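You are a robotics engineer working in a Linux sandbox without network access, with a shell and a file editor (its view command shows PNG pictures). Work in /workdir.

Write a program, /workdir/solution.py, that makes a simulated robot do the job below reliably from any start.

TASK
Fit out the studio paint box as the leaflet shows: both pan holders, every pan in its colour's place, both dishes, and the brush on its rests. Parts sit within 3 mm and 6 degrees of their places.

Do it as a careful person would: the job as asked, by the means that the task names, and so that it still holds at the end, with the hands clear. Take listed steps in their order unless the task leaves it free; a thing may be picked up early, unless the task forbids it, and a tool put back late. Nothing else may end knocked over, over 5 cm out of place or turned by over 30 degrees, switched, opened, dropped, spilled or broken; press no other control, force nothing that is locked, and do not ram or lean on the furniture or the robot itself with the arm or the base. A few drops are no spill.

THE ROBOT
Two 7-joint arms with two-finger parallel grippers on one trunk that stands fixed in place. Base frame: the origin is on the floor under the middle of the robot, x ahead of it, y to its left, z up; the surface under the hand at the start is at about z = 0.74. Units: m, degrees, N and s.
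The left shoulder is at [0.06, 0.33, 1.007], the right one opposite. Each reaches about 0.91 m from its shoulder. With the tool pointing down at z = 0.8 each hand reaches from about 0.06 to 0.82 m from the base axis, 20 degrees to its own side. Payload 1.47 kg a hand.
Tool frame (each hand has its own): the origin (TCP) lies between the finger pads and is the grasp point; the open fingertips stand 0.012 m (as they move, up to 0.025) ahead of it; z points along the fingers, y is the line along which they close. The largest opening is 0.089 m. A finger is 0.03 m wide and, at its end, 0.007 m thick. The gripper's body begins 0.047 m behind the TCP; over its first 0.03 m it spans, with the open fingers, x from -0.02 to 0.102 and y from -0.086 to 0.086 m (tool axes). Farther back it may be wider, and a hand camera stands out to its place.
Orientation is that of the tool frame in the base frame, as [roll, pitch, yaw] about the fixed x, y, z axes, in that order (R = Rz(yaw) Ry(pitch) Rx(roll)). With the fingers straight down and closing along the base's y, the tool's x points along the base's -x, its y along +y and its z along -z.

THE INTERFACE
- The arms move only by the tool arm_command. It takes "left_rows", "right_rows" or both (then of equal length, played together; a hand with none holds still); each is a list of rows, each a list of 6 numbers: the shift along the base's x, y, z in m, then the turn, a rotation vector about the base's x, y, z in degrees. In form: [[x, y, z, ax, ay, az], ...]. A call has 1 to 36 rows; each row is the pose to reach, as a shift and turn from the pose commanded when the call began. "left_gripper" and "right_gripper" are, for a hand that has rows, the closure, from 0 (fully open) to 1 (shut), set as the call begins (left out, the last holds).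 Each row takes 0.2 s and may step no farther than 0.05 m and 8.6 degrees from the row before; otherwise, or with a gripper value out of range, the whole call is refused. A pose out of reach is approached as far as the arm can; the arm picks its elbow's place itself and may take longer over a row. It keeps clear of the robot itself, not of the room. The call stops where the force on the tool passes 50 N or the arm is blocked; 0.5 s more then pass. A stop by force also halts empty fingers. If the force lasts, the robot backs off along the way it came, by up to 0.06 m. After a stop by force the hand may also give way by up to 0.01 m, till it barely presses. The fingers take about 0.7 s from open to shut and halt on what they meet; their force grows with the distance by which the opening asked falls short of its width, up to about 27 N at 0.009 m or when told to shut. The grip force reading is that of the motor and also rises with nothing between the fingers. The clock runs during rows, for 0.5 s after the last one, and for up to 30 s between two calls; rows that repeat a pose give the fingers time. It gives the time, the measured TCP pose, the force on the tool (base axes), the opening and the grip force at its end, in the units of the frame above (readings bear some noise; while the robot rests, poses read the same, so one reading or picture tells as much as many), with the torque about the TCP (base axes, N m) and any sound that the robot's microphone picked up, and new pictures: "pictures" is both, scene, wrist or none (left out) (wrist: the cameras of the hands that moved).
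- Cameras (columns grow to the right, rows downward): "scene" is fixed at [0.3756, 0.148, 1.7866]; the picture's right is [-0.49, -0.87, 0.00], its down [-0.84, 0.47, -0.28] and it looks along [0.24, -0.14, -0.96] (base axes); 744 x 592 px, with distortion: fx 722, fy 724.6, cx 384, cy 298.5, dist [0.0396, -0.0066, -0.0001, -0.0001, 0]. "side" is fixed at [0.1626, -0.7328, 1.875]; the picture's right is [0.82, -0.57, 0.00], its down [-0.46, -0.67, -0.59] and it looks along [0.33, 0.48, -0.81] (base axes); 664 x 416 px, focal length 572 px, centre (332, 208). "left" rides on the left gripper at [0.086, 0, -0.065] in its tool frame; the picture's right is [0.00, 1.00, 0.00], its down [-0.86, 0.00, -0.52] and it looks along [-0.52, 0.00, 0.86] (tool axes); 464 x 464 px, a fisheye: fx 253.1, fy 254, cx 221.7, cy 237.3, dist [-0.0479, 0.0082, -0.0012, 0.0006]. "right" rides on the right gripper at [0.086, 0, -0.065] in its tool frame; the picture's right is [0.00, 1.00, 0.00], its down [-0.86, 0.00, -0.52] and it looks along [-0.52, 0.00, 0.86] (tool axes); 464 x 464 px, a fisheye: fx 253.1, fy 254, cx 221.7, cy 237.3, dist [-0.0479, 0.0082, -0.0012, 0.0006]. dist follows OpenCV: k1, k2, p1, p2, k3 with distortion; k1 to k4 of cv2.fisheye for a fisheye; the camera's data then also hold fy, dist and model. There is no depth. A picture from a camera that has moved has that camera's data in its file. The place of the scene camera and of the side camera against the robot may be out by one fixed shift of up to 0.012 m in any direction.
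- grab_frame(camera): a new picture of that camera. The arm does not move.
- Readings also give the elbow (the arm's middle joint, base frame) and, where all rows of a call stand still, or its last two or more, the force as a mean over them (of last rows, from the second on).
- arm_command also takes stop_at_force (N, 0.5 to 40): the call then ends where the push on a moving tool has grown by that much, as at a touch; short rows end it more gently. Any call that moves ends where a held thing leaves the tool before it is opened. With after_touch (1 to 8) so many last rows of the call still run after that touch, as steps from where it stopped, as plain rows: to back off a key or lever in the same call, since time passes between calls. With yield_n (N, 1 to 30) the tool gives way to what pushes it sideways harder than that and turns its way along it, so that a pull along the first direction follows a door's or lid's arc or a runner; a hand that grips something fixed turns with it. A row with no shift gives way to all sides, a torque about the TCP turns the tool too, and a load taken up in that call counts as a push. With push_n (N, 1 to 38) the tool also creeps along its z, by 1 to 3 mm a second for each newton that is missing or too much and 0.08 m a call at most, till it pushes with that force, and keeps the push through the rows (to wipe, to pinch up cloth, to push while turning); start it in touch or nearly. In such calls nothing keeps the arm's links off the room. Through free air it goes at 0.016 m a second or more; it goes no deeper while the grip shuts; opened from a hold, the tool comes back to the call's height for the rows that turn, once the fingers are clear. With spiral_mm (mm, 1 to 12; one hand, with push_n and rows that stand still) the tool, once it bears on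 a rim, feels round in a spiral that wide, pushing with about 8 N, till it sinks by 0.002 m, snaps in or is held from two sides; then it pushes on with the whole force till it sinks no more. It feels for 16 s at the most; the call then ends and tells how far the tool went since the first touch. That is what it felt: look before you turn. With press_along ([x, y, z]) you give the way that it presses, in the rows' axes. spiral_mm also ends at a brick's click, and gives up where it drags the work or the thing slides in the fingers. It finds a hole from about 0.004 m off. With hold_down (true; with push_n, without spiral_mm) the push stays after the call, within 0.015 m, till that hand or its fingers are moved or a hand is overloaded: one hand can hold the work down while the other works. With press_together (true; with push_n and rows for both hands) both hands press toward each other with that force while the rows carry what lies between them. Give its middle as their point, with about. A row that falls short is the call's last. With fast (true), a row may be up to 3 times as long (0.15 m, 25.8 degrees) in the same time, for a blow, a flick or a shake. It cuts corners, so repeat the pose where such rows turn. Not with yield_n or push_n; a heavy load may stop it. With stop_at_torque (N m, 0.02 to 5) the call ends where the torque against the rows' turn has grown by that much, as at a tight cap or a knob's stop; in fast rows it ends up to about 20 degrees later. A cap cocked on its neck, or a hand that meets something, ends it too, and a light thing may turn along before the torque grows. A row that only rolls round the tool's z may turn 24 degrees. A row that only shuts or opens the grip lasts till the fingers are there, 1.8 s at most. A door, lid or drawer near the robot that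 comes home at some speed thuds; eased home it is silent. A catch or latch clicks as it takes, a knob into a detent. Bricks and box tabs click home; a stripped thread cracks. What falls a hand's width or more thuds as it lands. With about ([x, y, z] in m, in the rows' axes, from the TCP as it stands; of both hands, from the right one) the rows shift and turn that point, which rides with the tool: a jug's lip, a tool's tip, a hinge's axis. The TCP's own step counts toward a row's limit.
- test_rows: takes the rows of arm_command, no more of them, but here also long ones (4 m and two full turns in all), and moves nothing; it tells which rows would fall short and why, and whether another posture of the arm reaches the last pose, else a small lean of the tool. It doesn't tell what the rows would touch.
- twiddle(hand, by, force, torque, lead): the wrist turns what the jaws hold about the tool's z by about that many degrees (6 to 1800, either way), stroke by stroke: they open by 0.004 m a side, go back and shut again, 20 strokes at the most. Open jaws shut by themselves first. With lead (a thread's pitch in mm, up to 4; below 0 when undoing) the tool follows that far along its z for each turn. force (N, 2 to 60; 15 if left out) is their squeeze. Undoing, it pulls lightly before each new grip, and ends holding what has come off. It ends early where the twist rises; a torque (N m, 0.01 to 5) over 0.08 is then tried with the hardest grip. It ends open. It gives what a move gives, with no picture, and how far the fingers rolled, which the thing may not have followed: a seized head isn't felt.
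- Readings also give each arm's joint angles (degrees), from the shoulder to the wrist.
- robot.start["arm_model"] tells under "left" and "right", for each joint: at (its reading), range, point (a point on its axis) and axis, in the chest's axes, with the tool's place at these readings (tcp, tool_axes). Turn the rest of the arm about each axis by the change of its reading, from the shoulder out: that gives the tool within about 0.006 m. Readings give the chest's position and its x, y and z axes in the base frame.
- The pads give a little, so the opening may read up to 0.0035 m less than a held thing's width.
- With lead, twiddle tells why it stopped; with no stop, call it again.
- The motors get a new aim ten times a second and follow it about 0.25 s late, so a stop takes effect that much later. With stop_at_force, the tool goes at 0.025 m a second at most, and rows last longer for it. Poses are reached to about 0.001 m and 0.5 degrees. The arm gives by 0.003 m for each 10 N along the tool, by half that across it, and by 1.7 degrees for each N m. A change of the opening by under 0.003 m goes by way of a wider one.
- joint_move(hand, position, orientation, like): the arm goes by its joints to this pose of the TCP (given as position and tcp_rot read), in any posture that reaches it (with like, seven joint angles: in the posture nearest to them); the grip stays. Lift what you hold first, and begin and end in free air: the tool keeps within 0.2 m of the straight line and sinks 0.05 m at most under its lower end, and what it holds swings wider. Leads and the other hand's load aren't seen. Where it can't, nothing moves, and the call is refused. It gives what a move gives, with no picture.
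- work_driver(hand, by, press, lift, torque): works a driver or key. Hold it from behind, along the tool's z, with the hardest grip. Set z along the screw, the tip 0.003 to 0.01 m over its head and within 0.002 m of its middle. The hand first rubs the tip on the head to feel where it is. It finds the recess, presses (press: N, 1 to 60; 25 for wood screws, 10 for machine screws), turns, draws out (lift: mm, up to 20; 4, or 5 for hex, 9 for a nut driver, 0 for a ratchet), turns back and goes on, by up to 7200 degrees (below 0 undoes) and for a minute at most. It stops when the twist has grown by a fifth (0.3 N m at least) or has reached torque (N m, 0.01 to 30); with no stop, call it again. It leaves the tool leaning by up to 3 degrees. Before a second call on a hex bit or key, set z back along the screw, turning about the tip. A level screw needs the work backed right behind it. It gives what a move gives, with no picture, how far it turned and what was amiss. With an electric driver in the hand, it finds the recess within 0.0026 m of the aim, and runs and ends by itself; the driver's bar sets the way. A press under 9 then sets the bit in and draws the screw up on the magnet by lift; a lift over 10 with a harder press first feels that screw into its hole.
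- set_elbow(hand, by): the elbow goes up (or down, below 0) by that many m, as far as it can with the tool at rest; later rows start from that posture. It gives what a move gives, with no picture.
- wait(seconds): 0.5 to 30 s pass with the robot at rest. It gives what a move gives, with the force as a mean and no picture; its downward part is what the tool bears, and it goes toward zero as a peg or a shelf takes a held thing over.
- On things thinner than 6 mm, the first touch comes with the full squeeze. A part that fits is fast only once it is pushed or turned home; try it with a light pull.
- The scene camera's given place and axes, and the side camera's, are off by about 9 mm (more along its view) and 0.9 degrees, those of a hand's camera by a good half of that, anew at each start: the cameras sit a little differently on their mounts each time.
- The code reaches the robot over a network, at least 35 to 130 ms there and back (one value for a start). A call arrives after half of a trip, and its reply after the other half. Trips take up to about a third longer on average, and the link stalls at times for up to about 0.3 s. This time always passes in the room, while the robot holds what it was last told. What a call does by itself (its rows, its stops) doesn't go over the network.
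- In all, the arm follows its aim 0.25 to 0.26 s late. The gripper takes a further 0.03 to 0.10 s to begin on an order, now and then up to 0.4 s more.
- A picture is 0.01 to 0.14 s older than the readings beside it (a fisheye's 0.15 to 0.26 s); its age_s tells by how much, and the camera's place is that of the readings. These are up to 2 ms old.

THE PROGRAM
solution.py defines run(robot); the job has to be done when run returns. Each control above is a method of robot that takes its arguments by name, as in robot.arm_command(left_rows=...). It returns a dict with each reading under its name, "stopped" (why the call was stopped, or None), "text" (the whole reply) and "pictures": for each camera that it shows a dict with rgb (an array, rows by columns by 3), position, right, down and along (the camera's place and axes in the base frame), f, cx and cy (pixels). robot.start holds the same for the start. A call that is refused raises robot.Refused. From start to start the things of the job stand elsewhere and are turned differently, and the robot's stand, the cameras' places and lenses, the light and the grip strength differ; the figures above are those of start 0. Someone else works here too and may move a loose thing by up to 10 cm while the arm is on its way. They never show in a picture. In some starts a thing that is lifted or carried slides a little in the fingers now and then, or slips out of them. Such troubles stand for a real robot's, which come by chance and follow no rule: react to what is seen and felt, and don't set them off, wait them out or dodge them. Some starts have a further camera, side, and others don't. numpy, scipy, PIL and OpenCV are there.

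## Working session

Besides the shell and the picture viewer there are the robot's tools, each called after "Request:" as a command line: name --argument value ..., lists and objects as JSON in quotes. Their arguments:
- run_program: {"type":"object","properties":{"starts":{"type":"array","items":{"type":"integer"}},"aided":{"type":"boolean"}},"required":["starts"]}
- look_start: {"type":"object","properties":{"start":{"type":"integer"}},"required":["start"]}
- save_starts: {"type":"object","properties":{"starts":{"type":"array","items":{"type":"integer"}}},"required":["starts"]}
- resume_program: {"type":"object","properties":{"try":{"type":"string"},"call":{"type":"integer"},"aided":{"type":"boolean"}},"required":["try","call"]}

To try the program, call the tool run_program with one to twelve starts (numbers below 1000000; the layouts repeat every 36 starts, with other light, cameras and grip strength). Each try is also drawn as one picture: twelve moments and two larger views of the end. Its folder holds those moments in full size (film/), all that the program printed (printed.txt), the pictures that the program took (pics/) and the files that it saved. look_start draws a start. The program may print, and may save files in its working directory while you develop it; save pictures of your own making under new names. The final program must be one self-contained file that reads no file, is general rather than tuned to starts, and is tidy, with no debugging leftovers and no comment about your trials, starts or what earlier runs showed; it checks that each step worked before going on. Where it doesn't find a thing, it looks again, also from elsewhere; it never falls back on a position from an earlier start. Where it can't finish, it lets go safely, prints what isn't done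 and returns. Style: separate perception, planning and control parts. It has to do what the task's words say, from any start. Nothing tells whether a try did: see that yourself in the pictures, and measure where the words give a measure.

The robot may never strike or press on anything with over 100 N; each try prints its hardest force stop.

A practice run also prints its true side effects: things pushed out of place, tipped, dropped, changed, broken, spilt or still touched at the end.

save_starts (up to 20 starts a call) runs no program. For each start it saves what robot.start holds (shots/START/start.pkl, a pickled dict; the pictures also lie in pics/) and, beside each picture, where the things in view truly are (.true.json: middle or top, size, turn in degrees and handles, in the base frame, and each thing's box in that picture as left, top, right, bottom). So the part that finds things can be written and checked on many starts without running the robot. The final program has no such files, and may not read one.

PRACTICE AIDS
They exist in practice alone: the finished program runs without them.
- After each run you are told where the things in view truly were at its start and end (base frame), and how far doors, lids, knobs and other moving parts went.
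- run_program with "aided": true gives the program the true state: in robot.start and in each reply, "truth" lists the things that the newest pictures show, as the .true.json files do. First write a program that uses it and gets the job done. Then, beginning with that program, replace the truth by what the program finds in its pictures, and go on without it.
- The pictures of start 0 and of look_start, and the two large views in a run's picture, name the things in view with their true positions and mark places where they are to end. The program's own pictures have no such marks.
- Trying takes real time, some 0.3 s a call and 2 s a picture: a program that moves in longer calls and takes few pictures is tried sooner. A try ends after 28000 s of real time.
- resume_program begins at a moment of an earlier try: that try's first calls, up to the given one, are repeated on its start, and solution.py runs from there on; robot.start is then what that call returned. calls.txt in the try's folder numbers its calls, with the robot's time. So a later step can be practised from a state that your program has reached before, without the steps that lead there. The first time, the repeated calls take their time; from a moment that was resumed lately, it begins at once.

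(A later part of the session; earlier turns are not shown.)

View /workdir/v/g0.png

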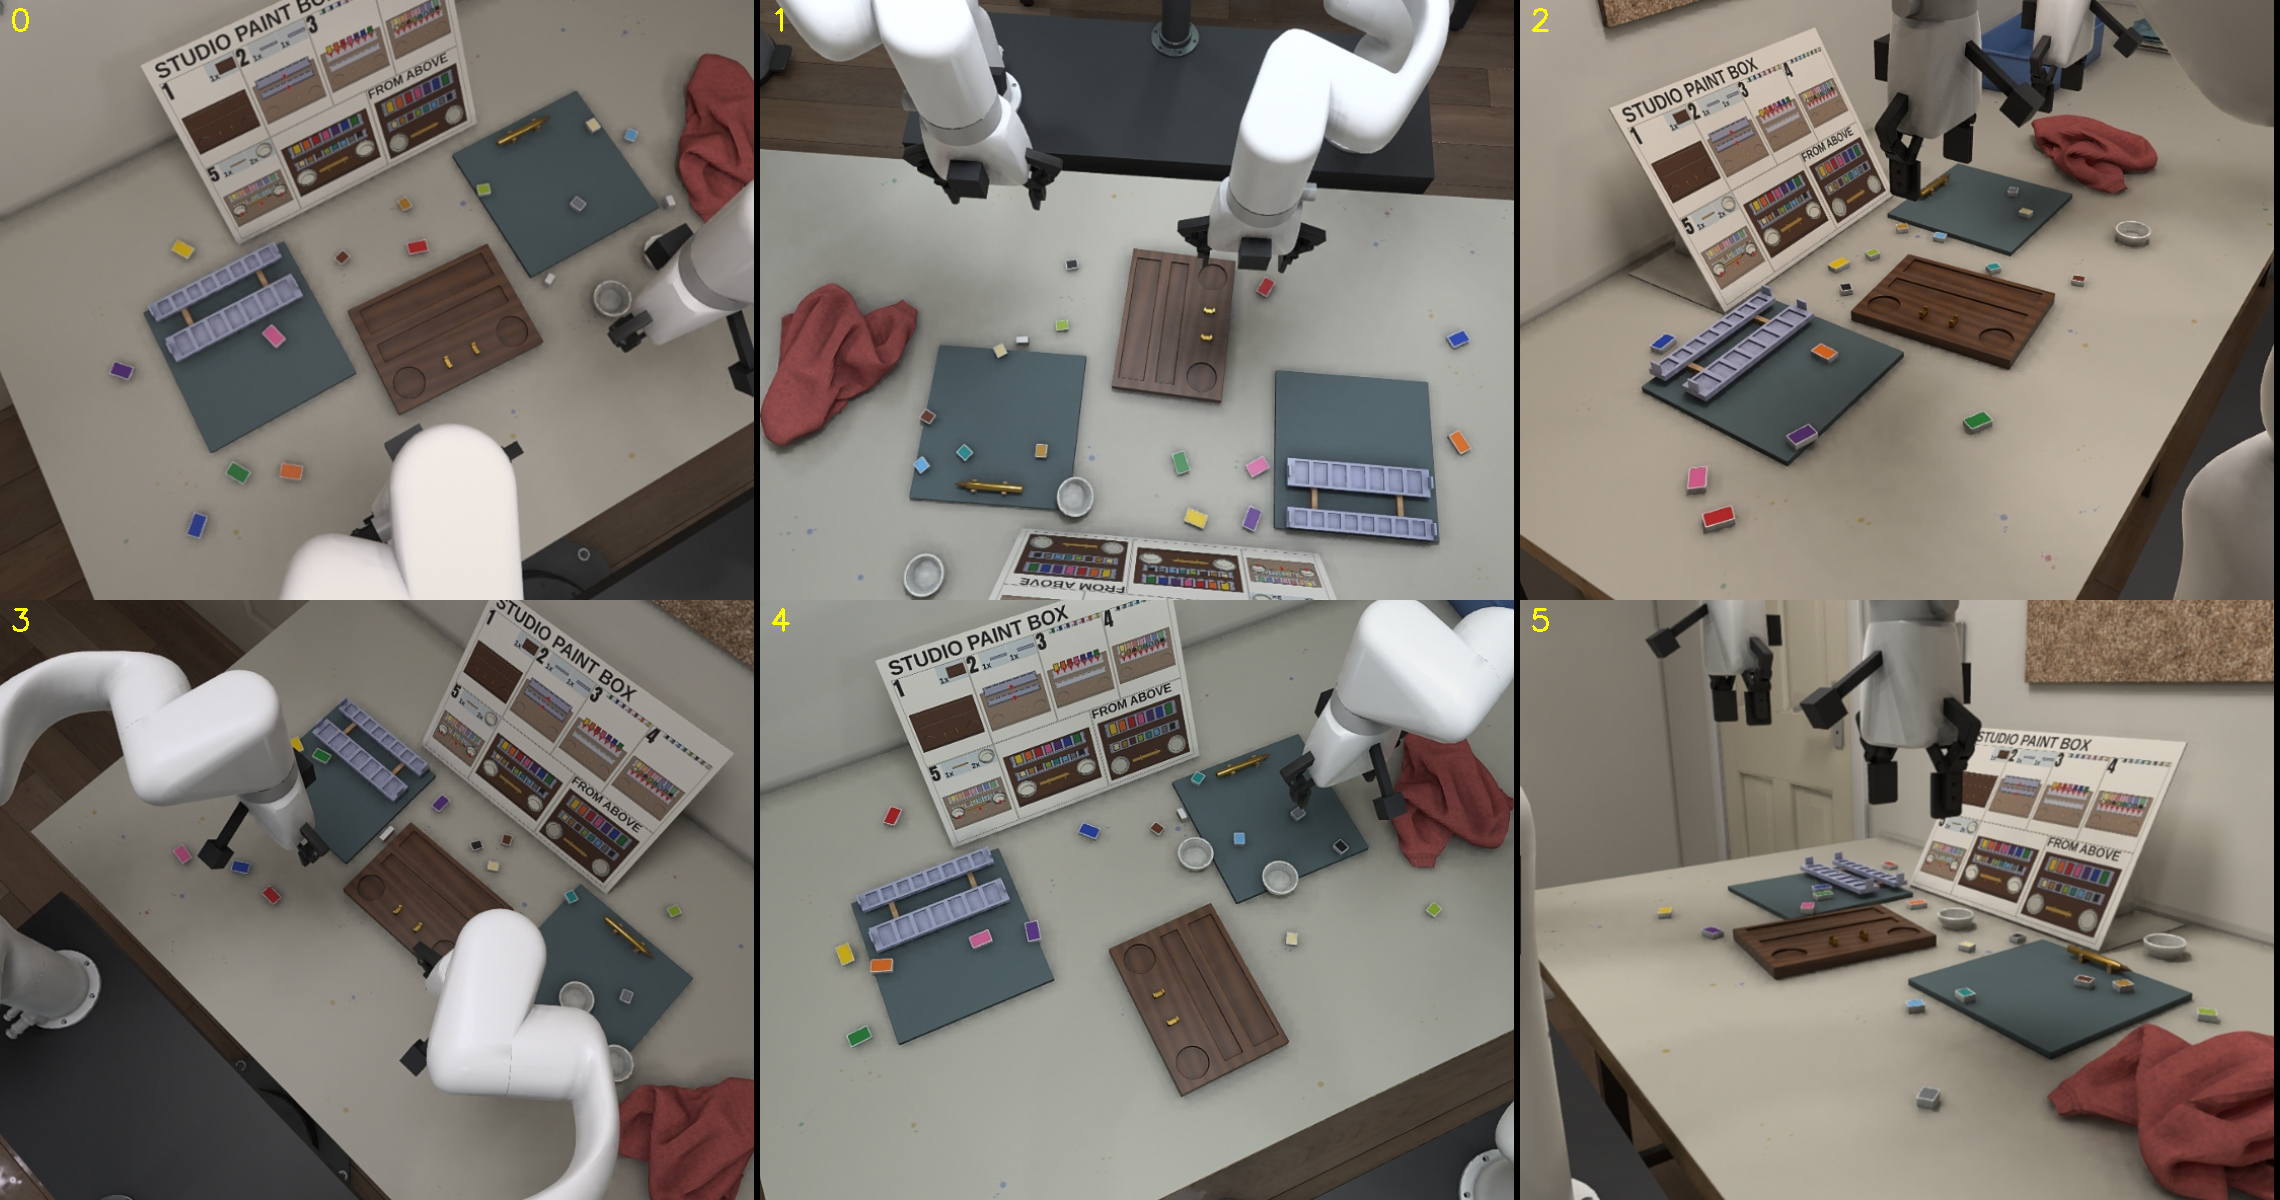

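View /workdir/v/g1.png

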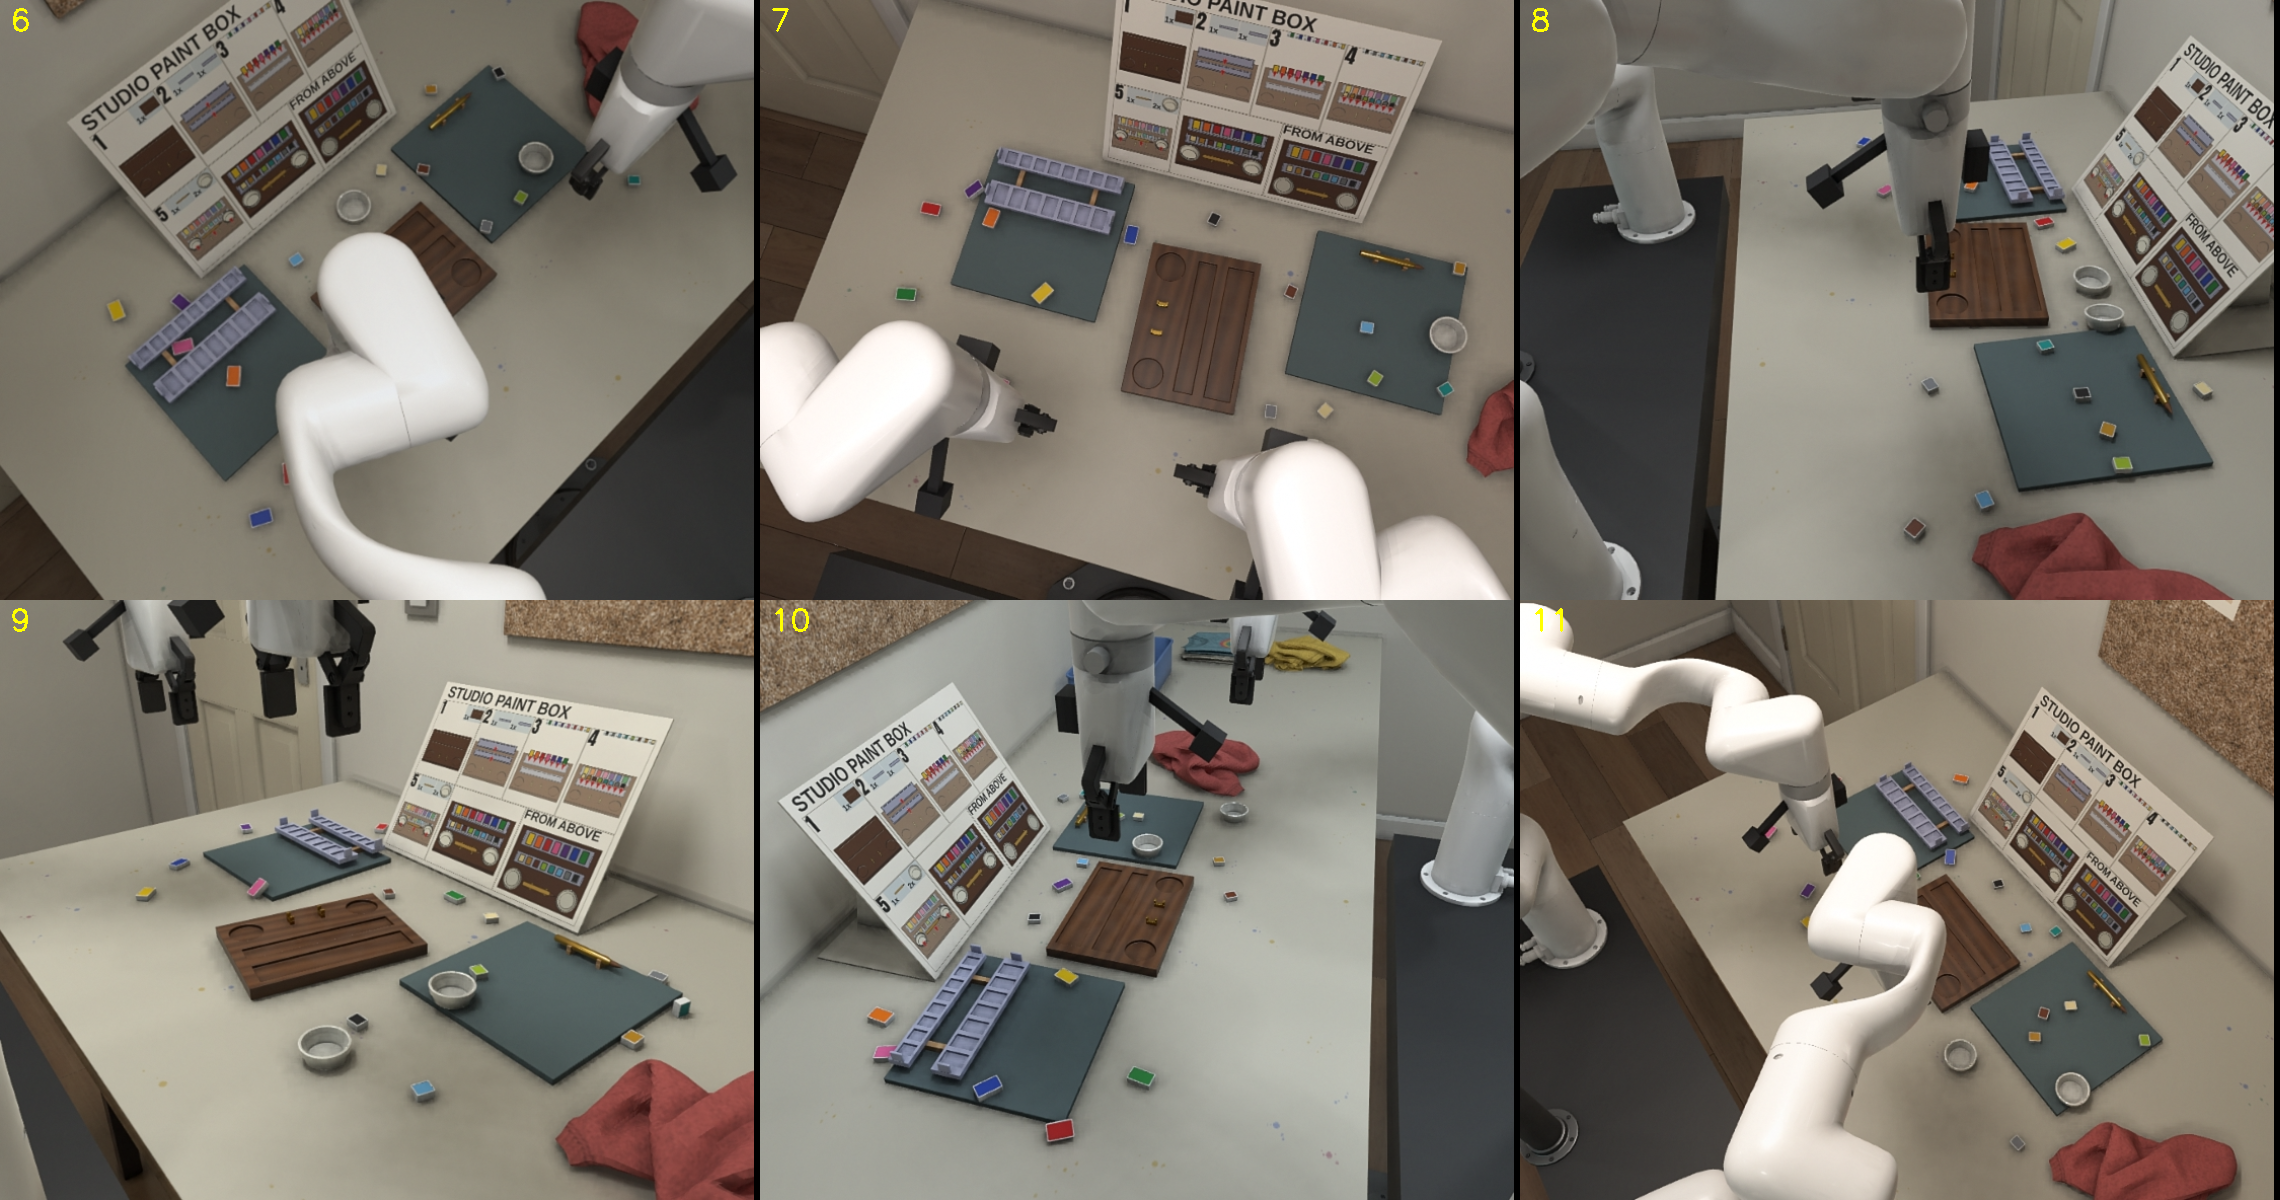

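View /workdir/v/g2.png

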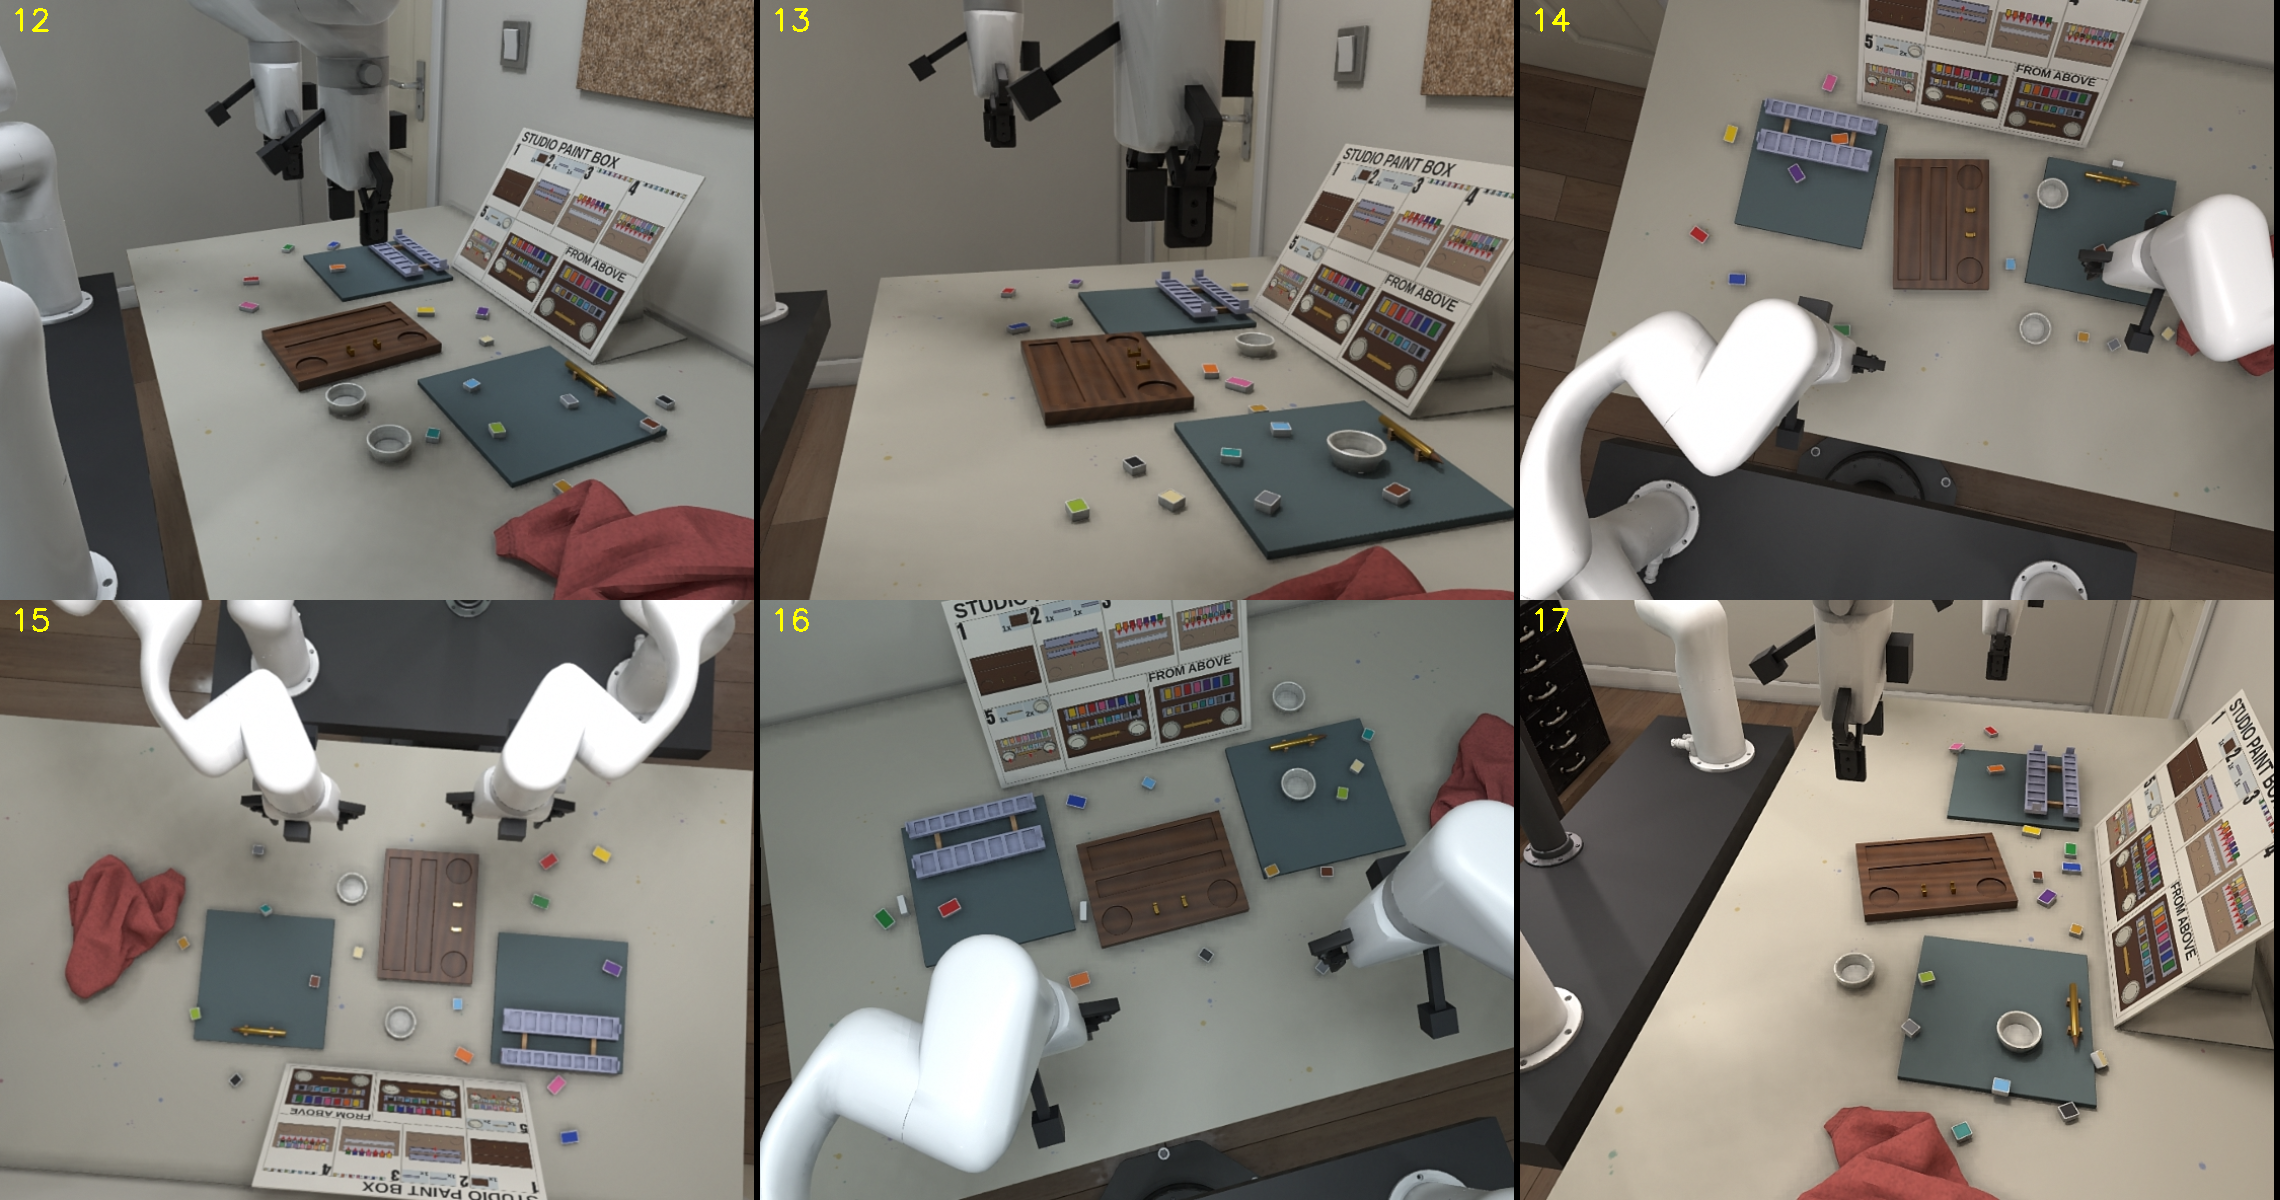

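View /workdir/v/g3.png

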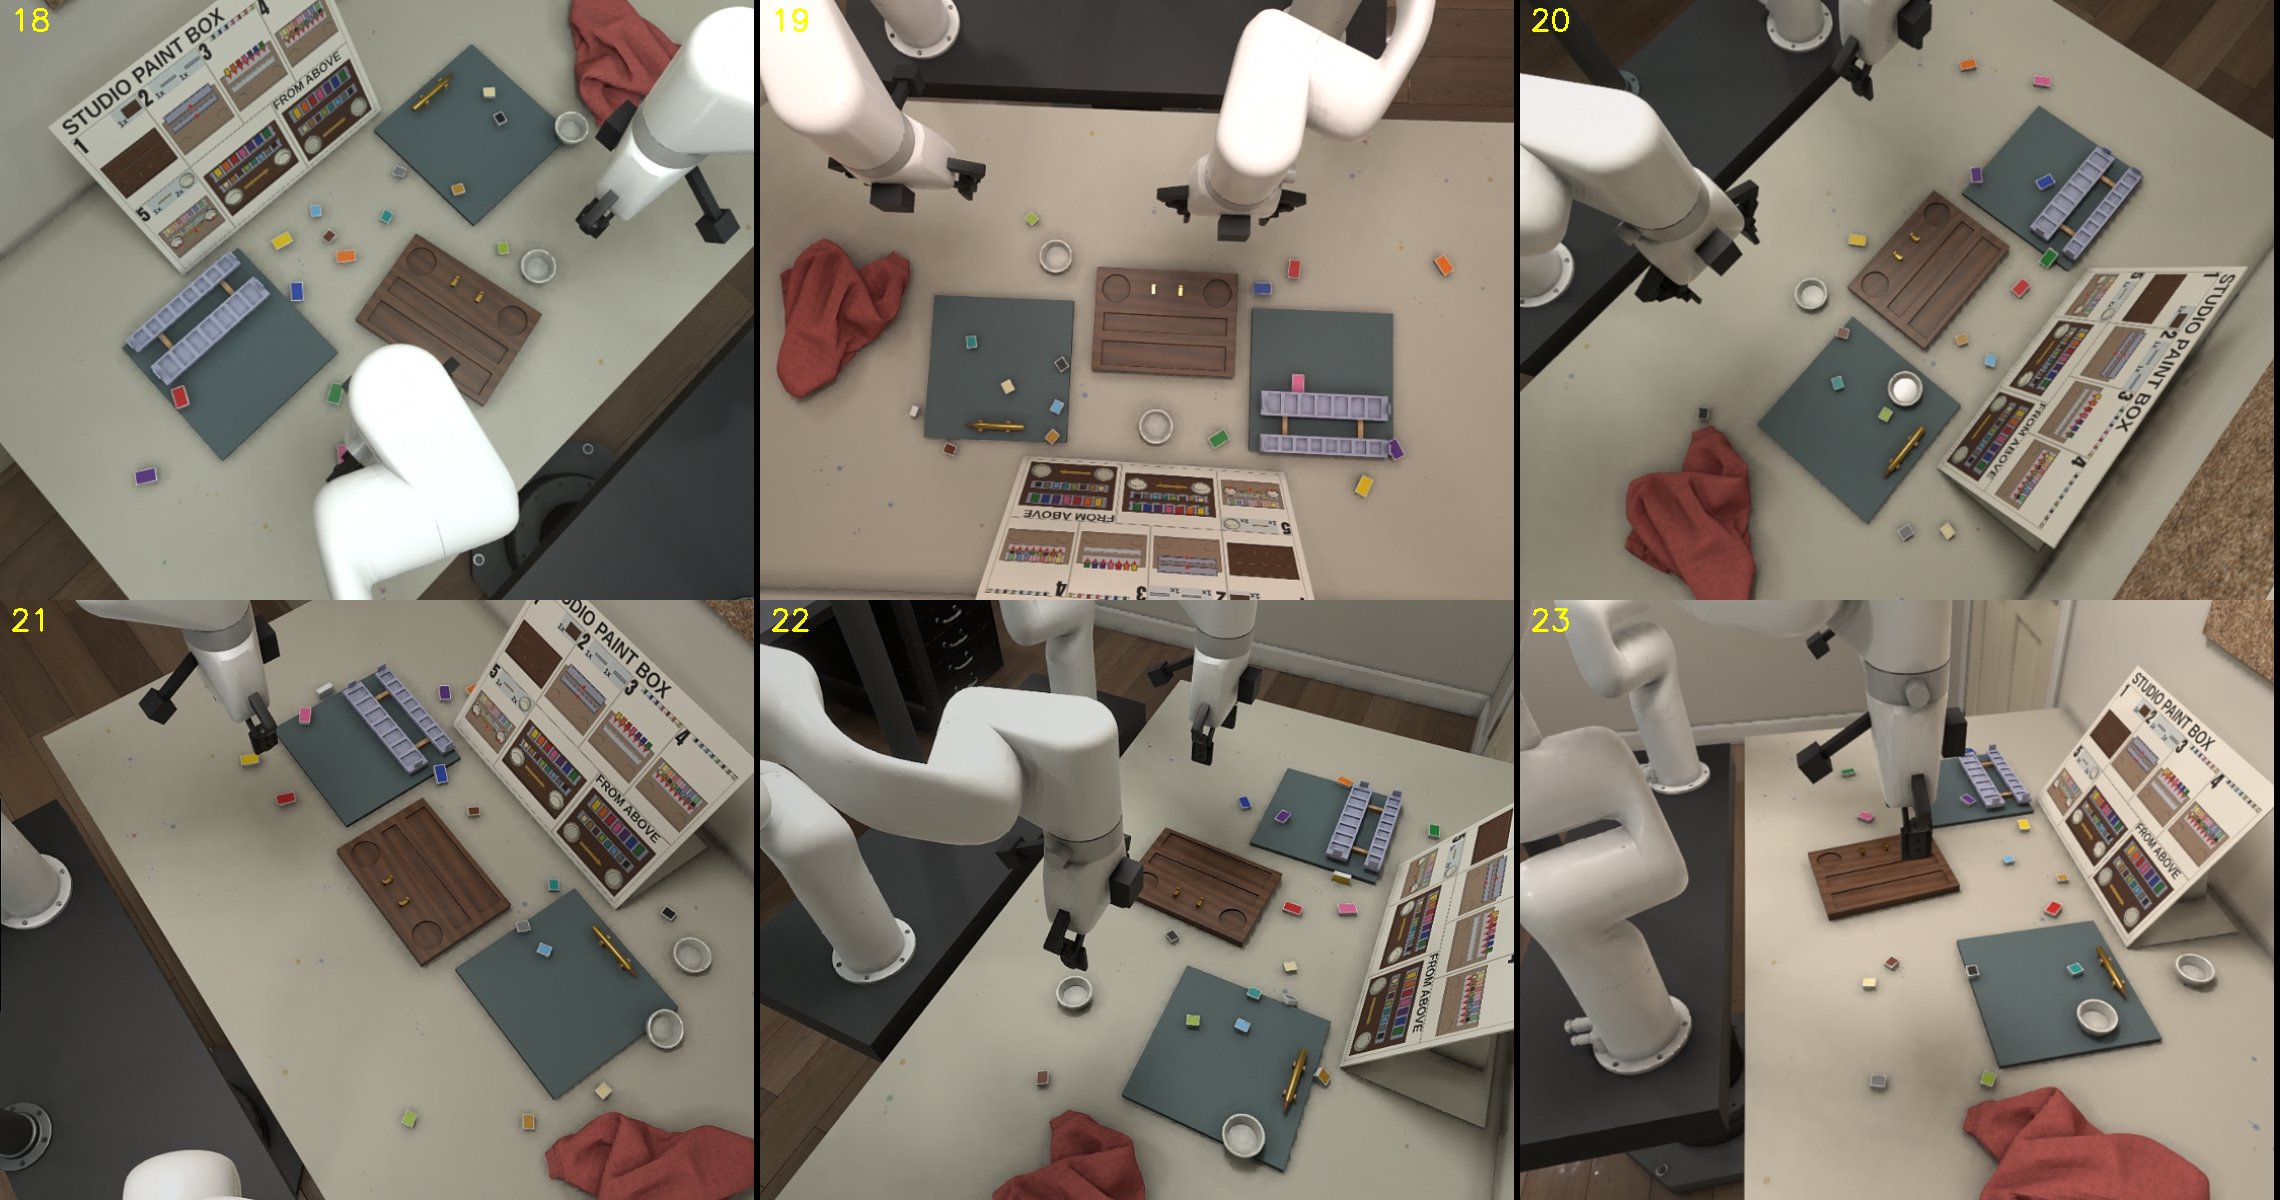

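View /workdir/v/g4.png

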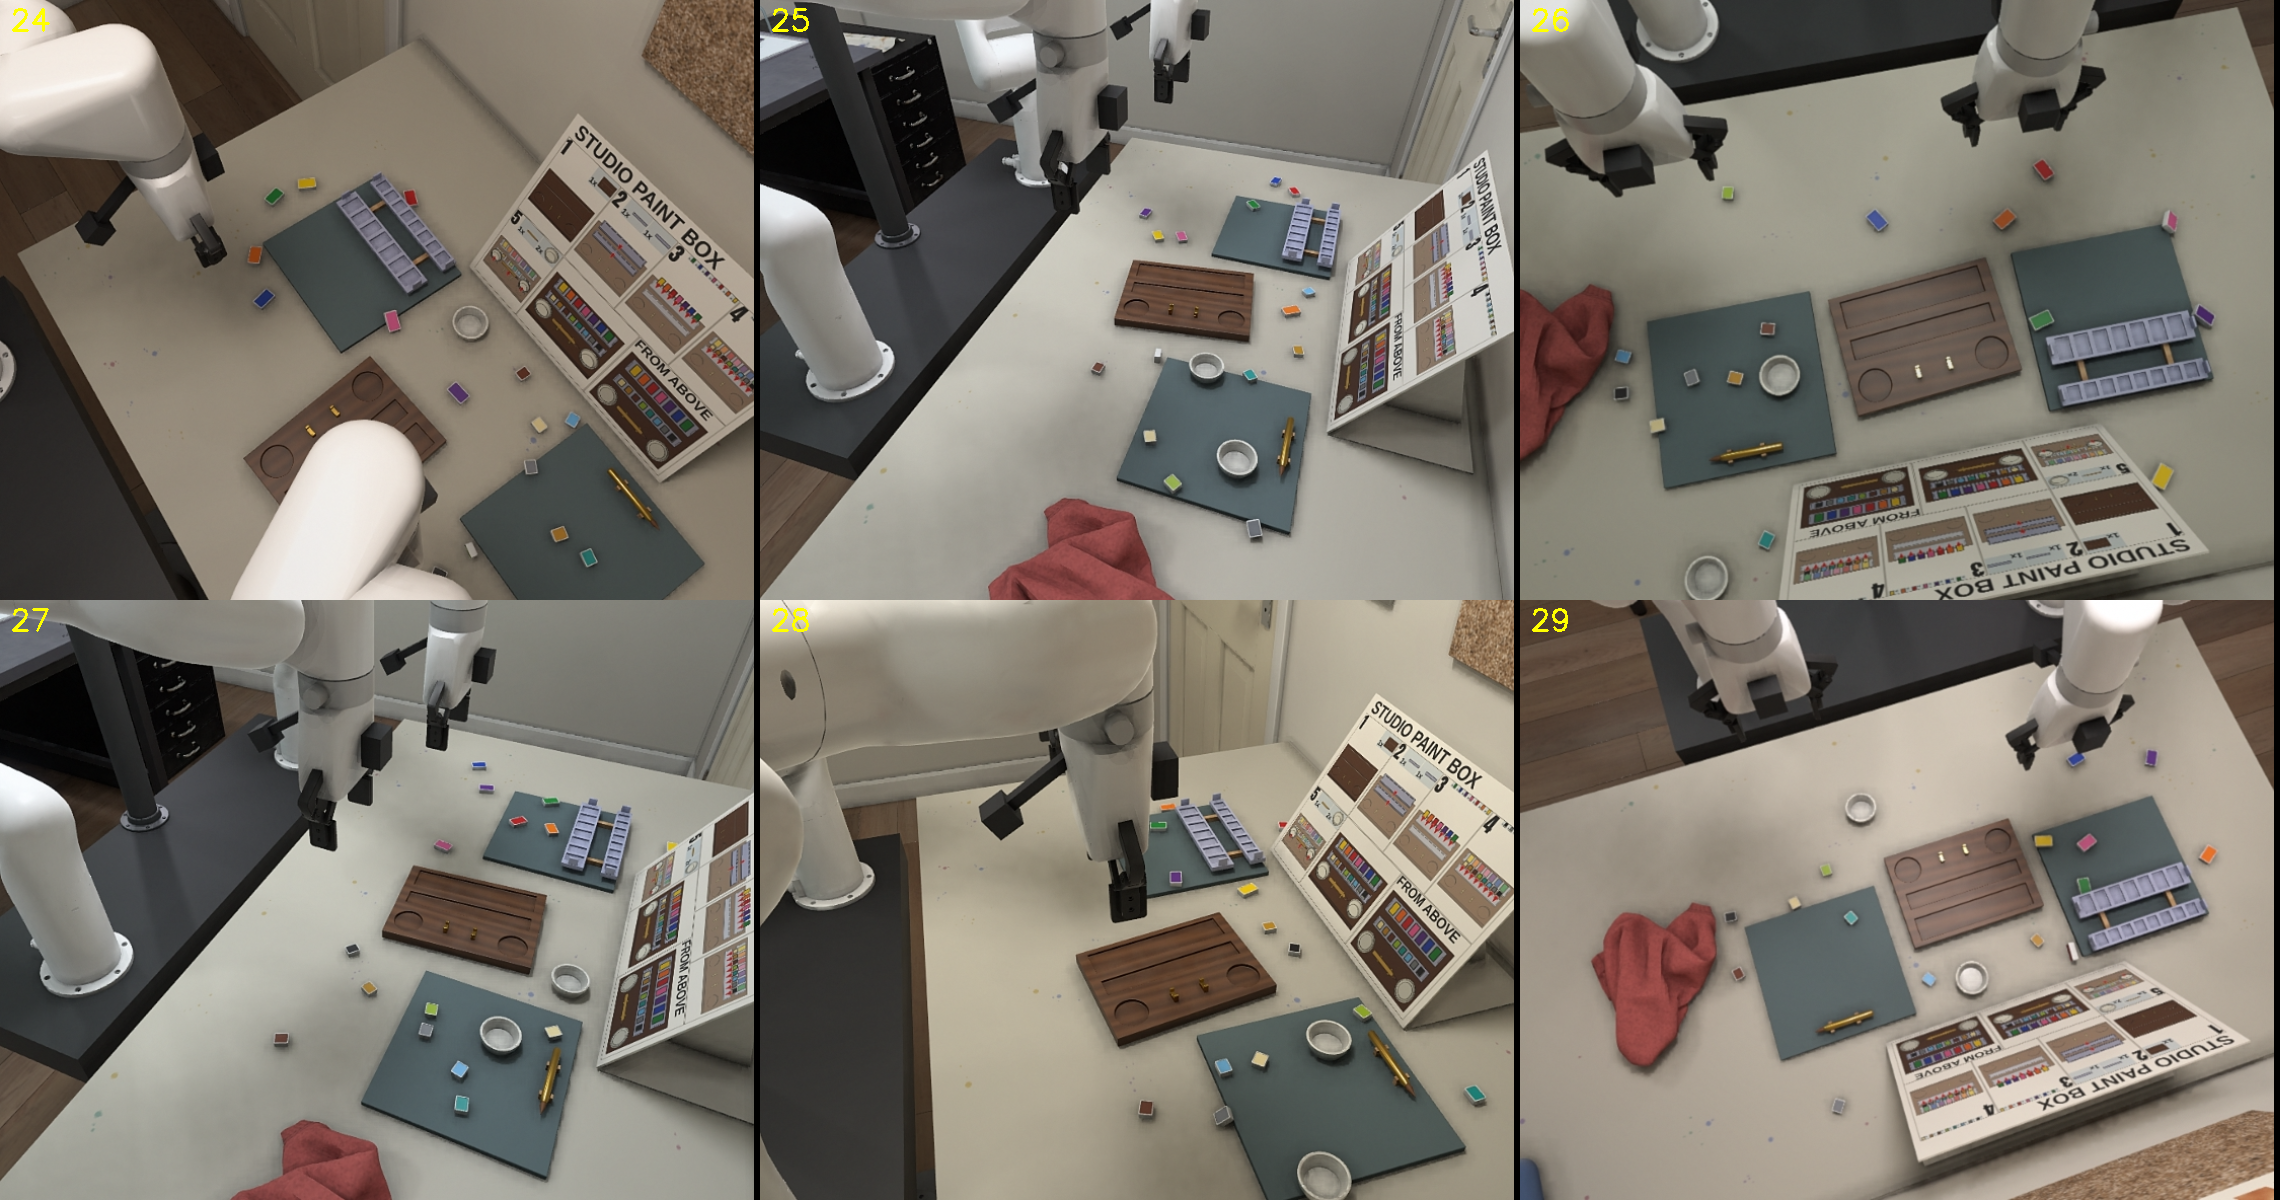

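View /workdir/v/g5.png

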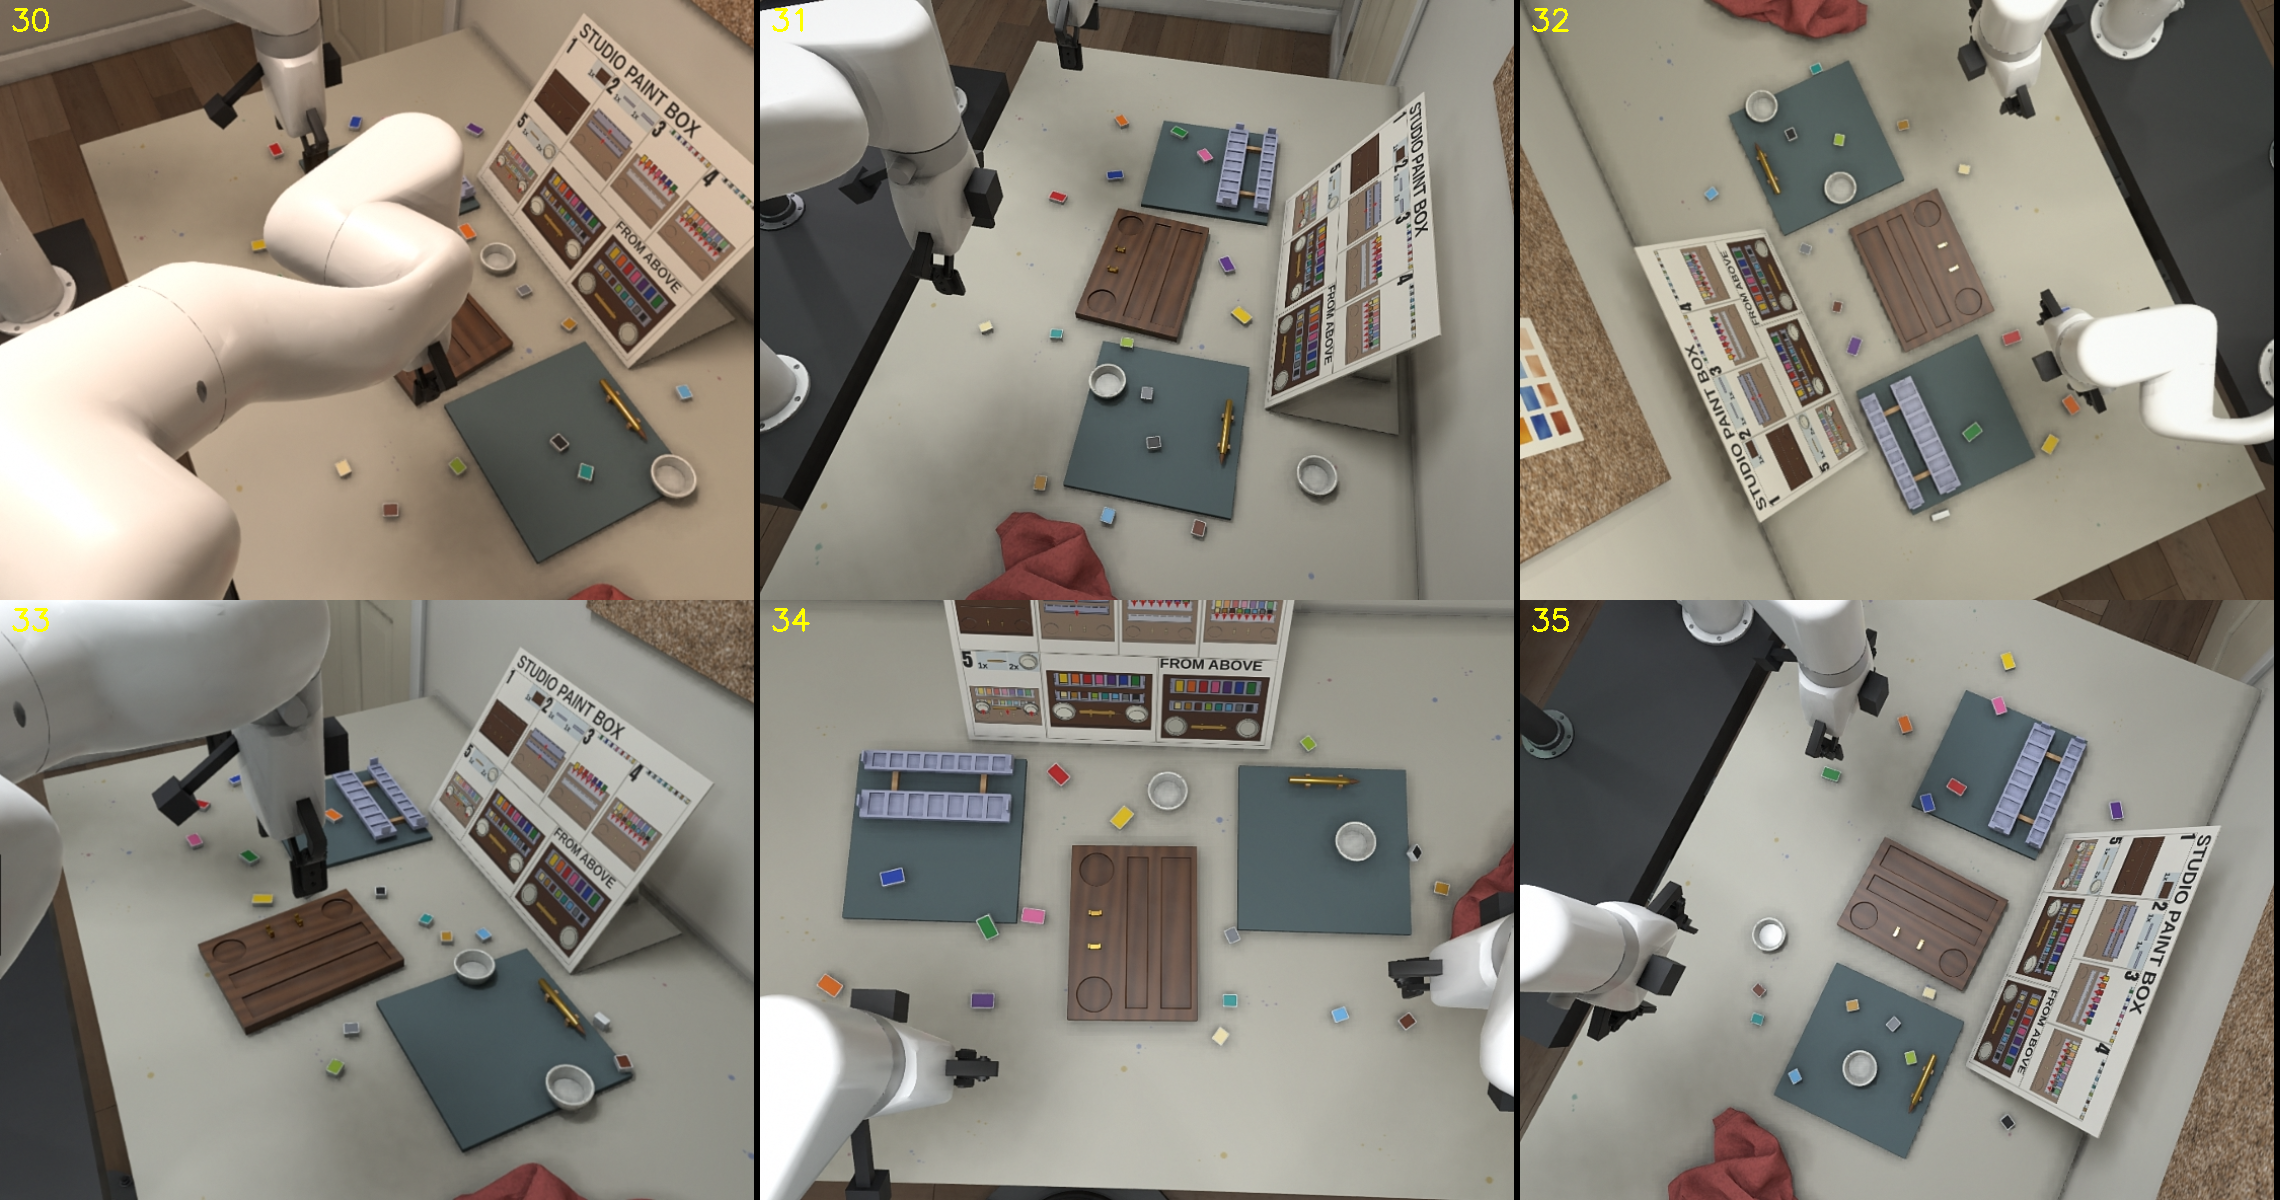

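Request:
look_start --start 19

```text
time_s: 0.0
left_position: [0.4303, 0.1705, 1.0151]
left_tcp_rot: [180.0, 0.0, 180.0]
left_ft_force: [0.0, -1.2, 0.3]
left_moment: [-0.03, 0.01, 0.02]
left_gripper_width: 0.0886
left_finger_force: 0.0
left_joint angles: [39.2, -14.8, -14.3, 123.8, -3.8, 70.5, -153.3]
left_elbow: [0.0478, 0.3584, 1.302]
right_position: [0.4202, -0.194, 1.0475]
right_tcp_rot: [180.0, 0.1, -180.0]
right_ft_force: [0.4, -0.5, 0.0]
right_moment: [-0.01, 0.03, 0.0]
right_gripper_width: 0.0887
right_finger_force: 0.0
right_joint angles: [81.6, -30.6, -48.2, 121.2, -22.6, 81.0, -138.5]
right_elbow: [0.0804, -0.45, 1.2729]
chest position: [-0.0, 0.0, 1.0068]
chest axes: [[1.0, 0.0004, 0.0], [-0.0004, 1.0, 0.0], [0.0, 0.0, 1.0]]
pictures: runs/003_start19/pics/000_scene.png, runs/003_start19/pics/000_right.png, runs/003_start19/pics/000_left.png, runs/003_start19/pics/000_side.png
```

```bash
cd /workdir; ls . runs runs/*
```

```text
.:
pics
runs
shots
start0
v

runs:
003_start19

runs/003_start19:
pics
```

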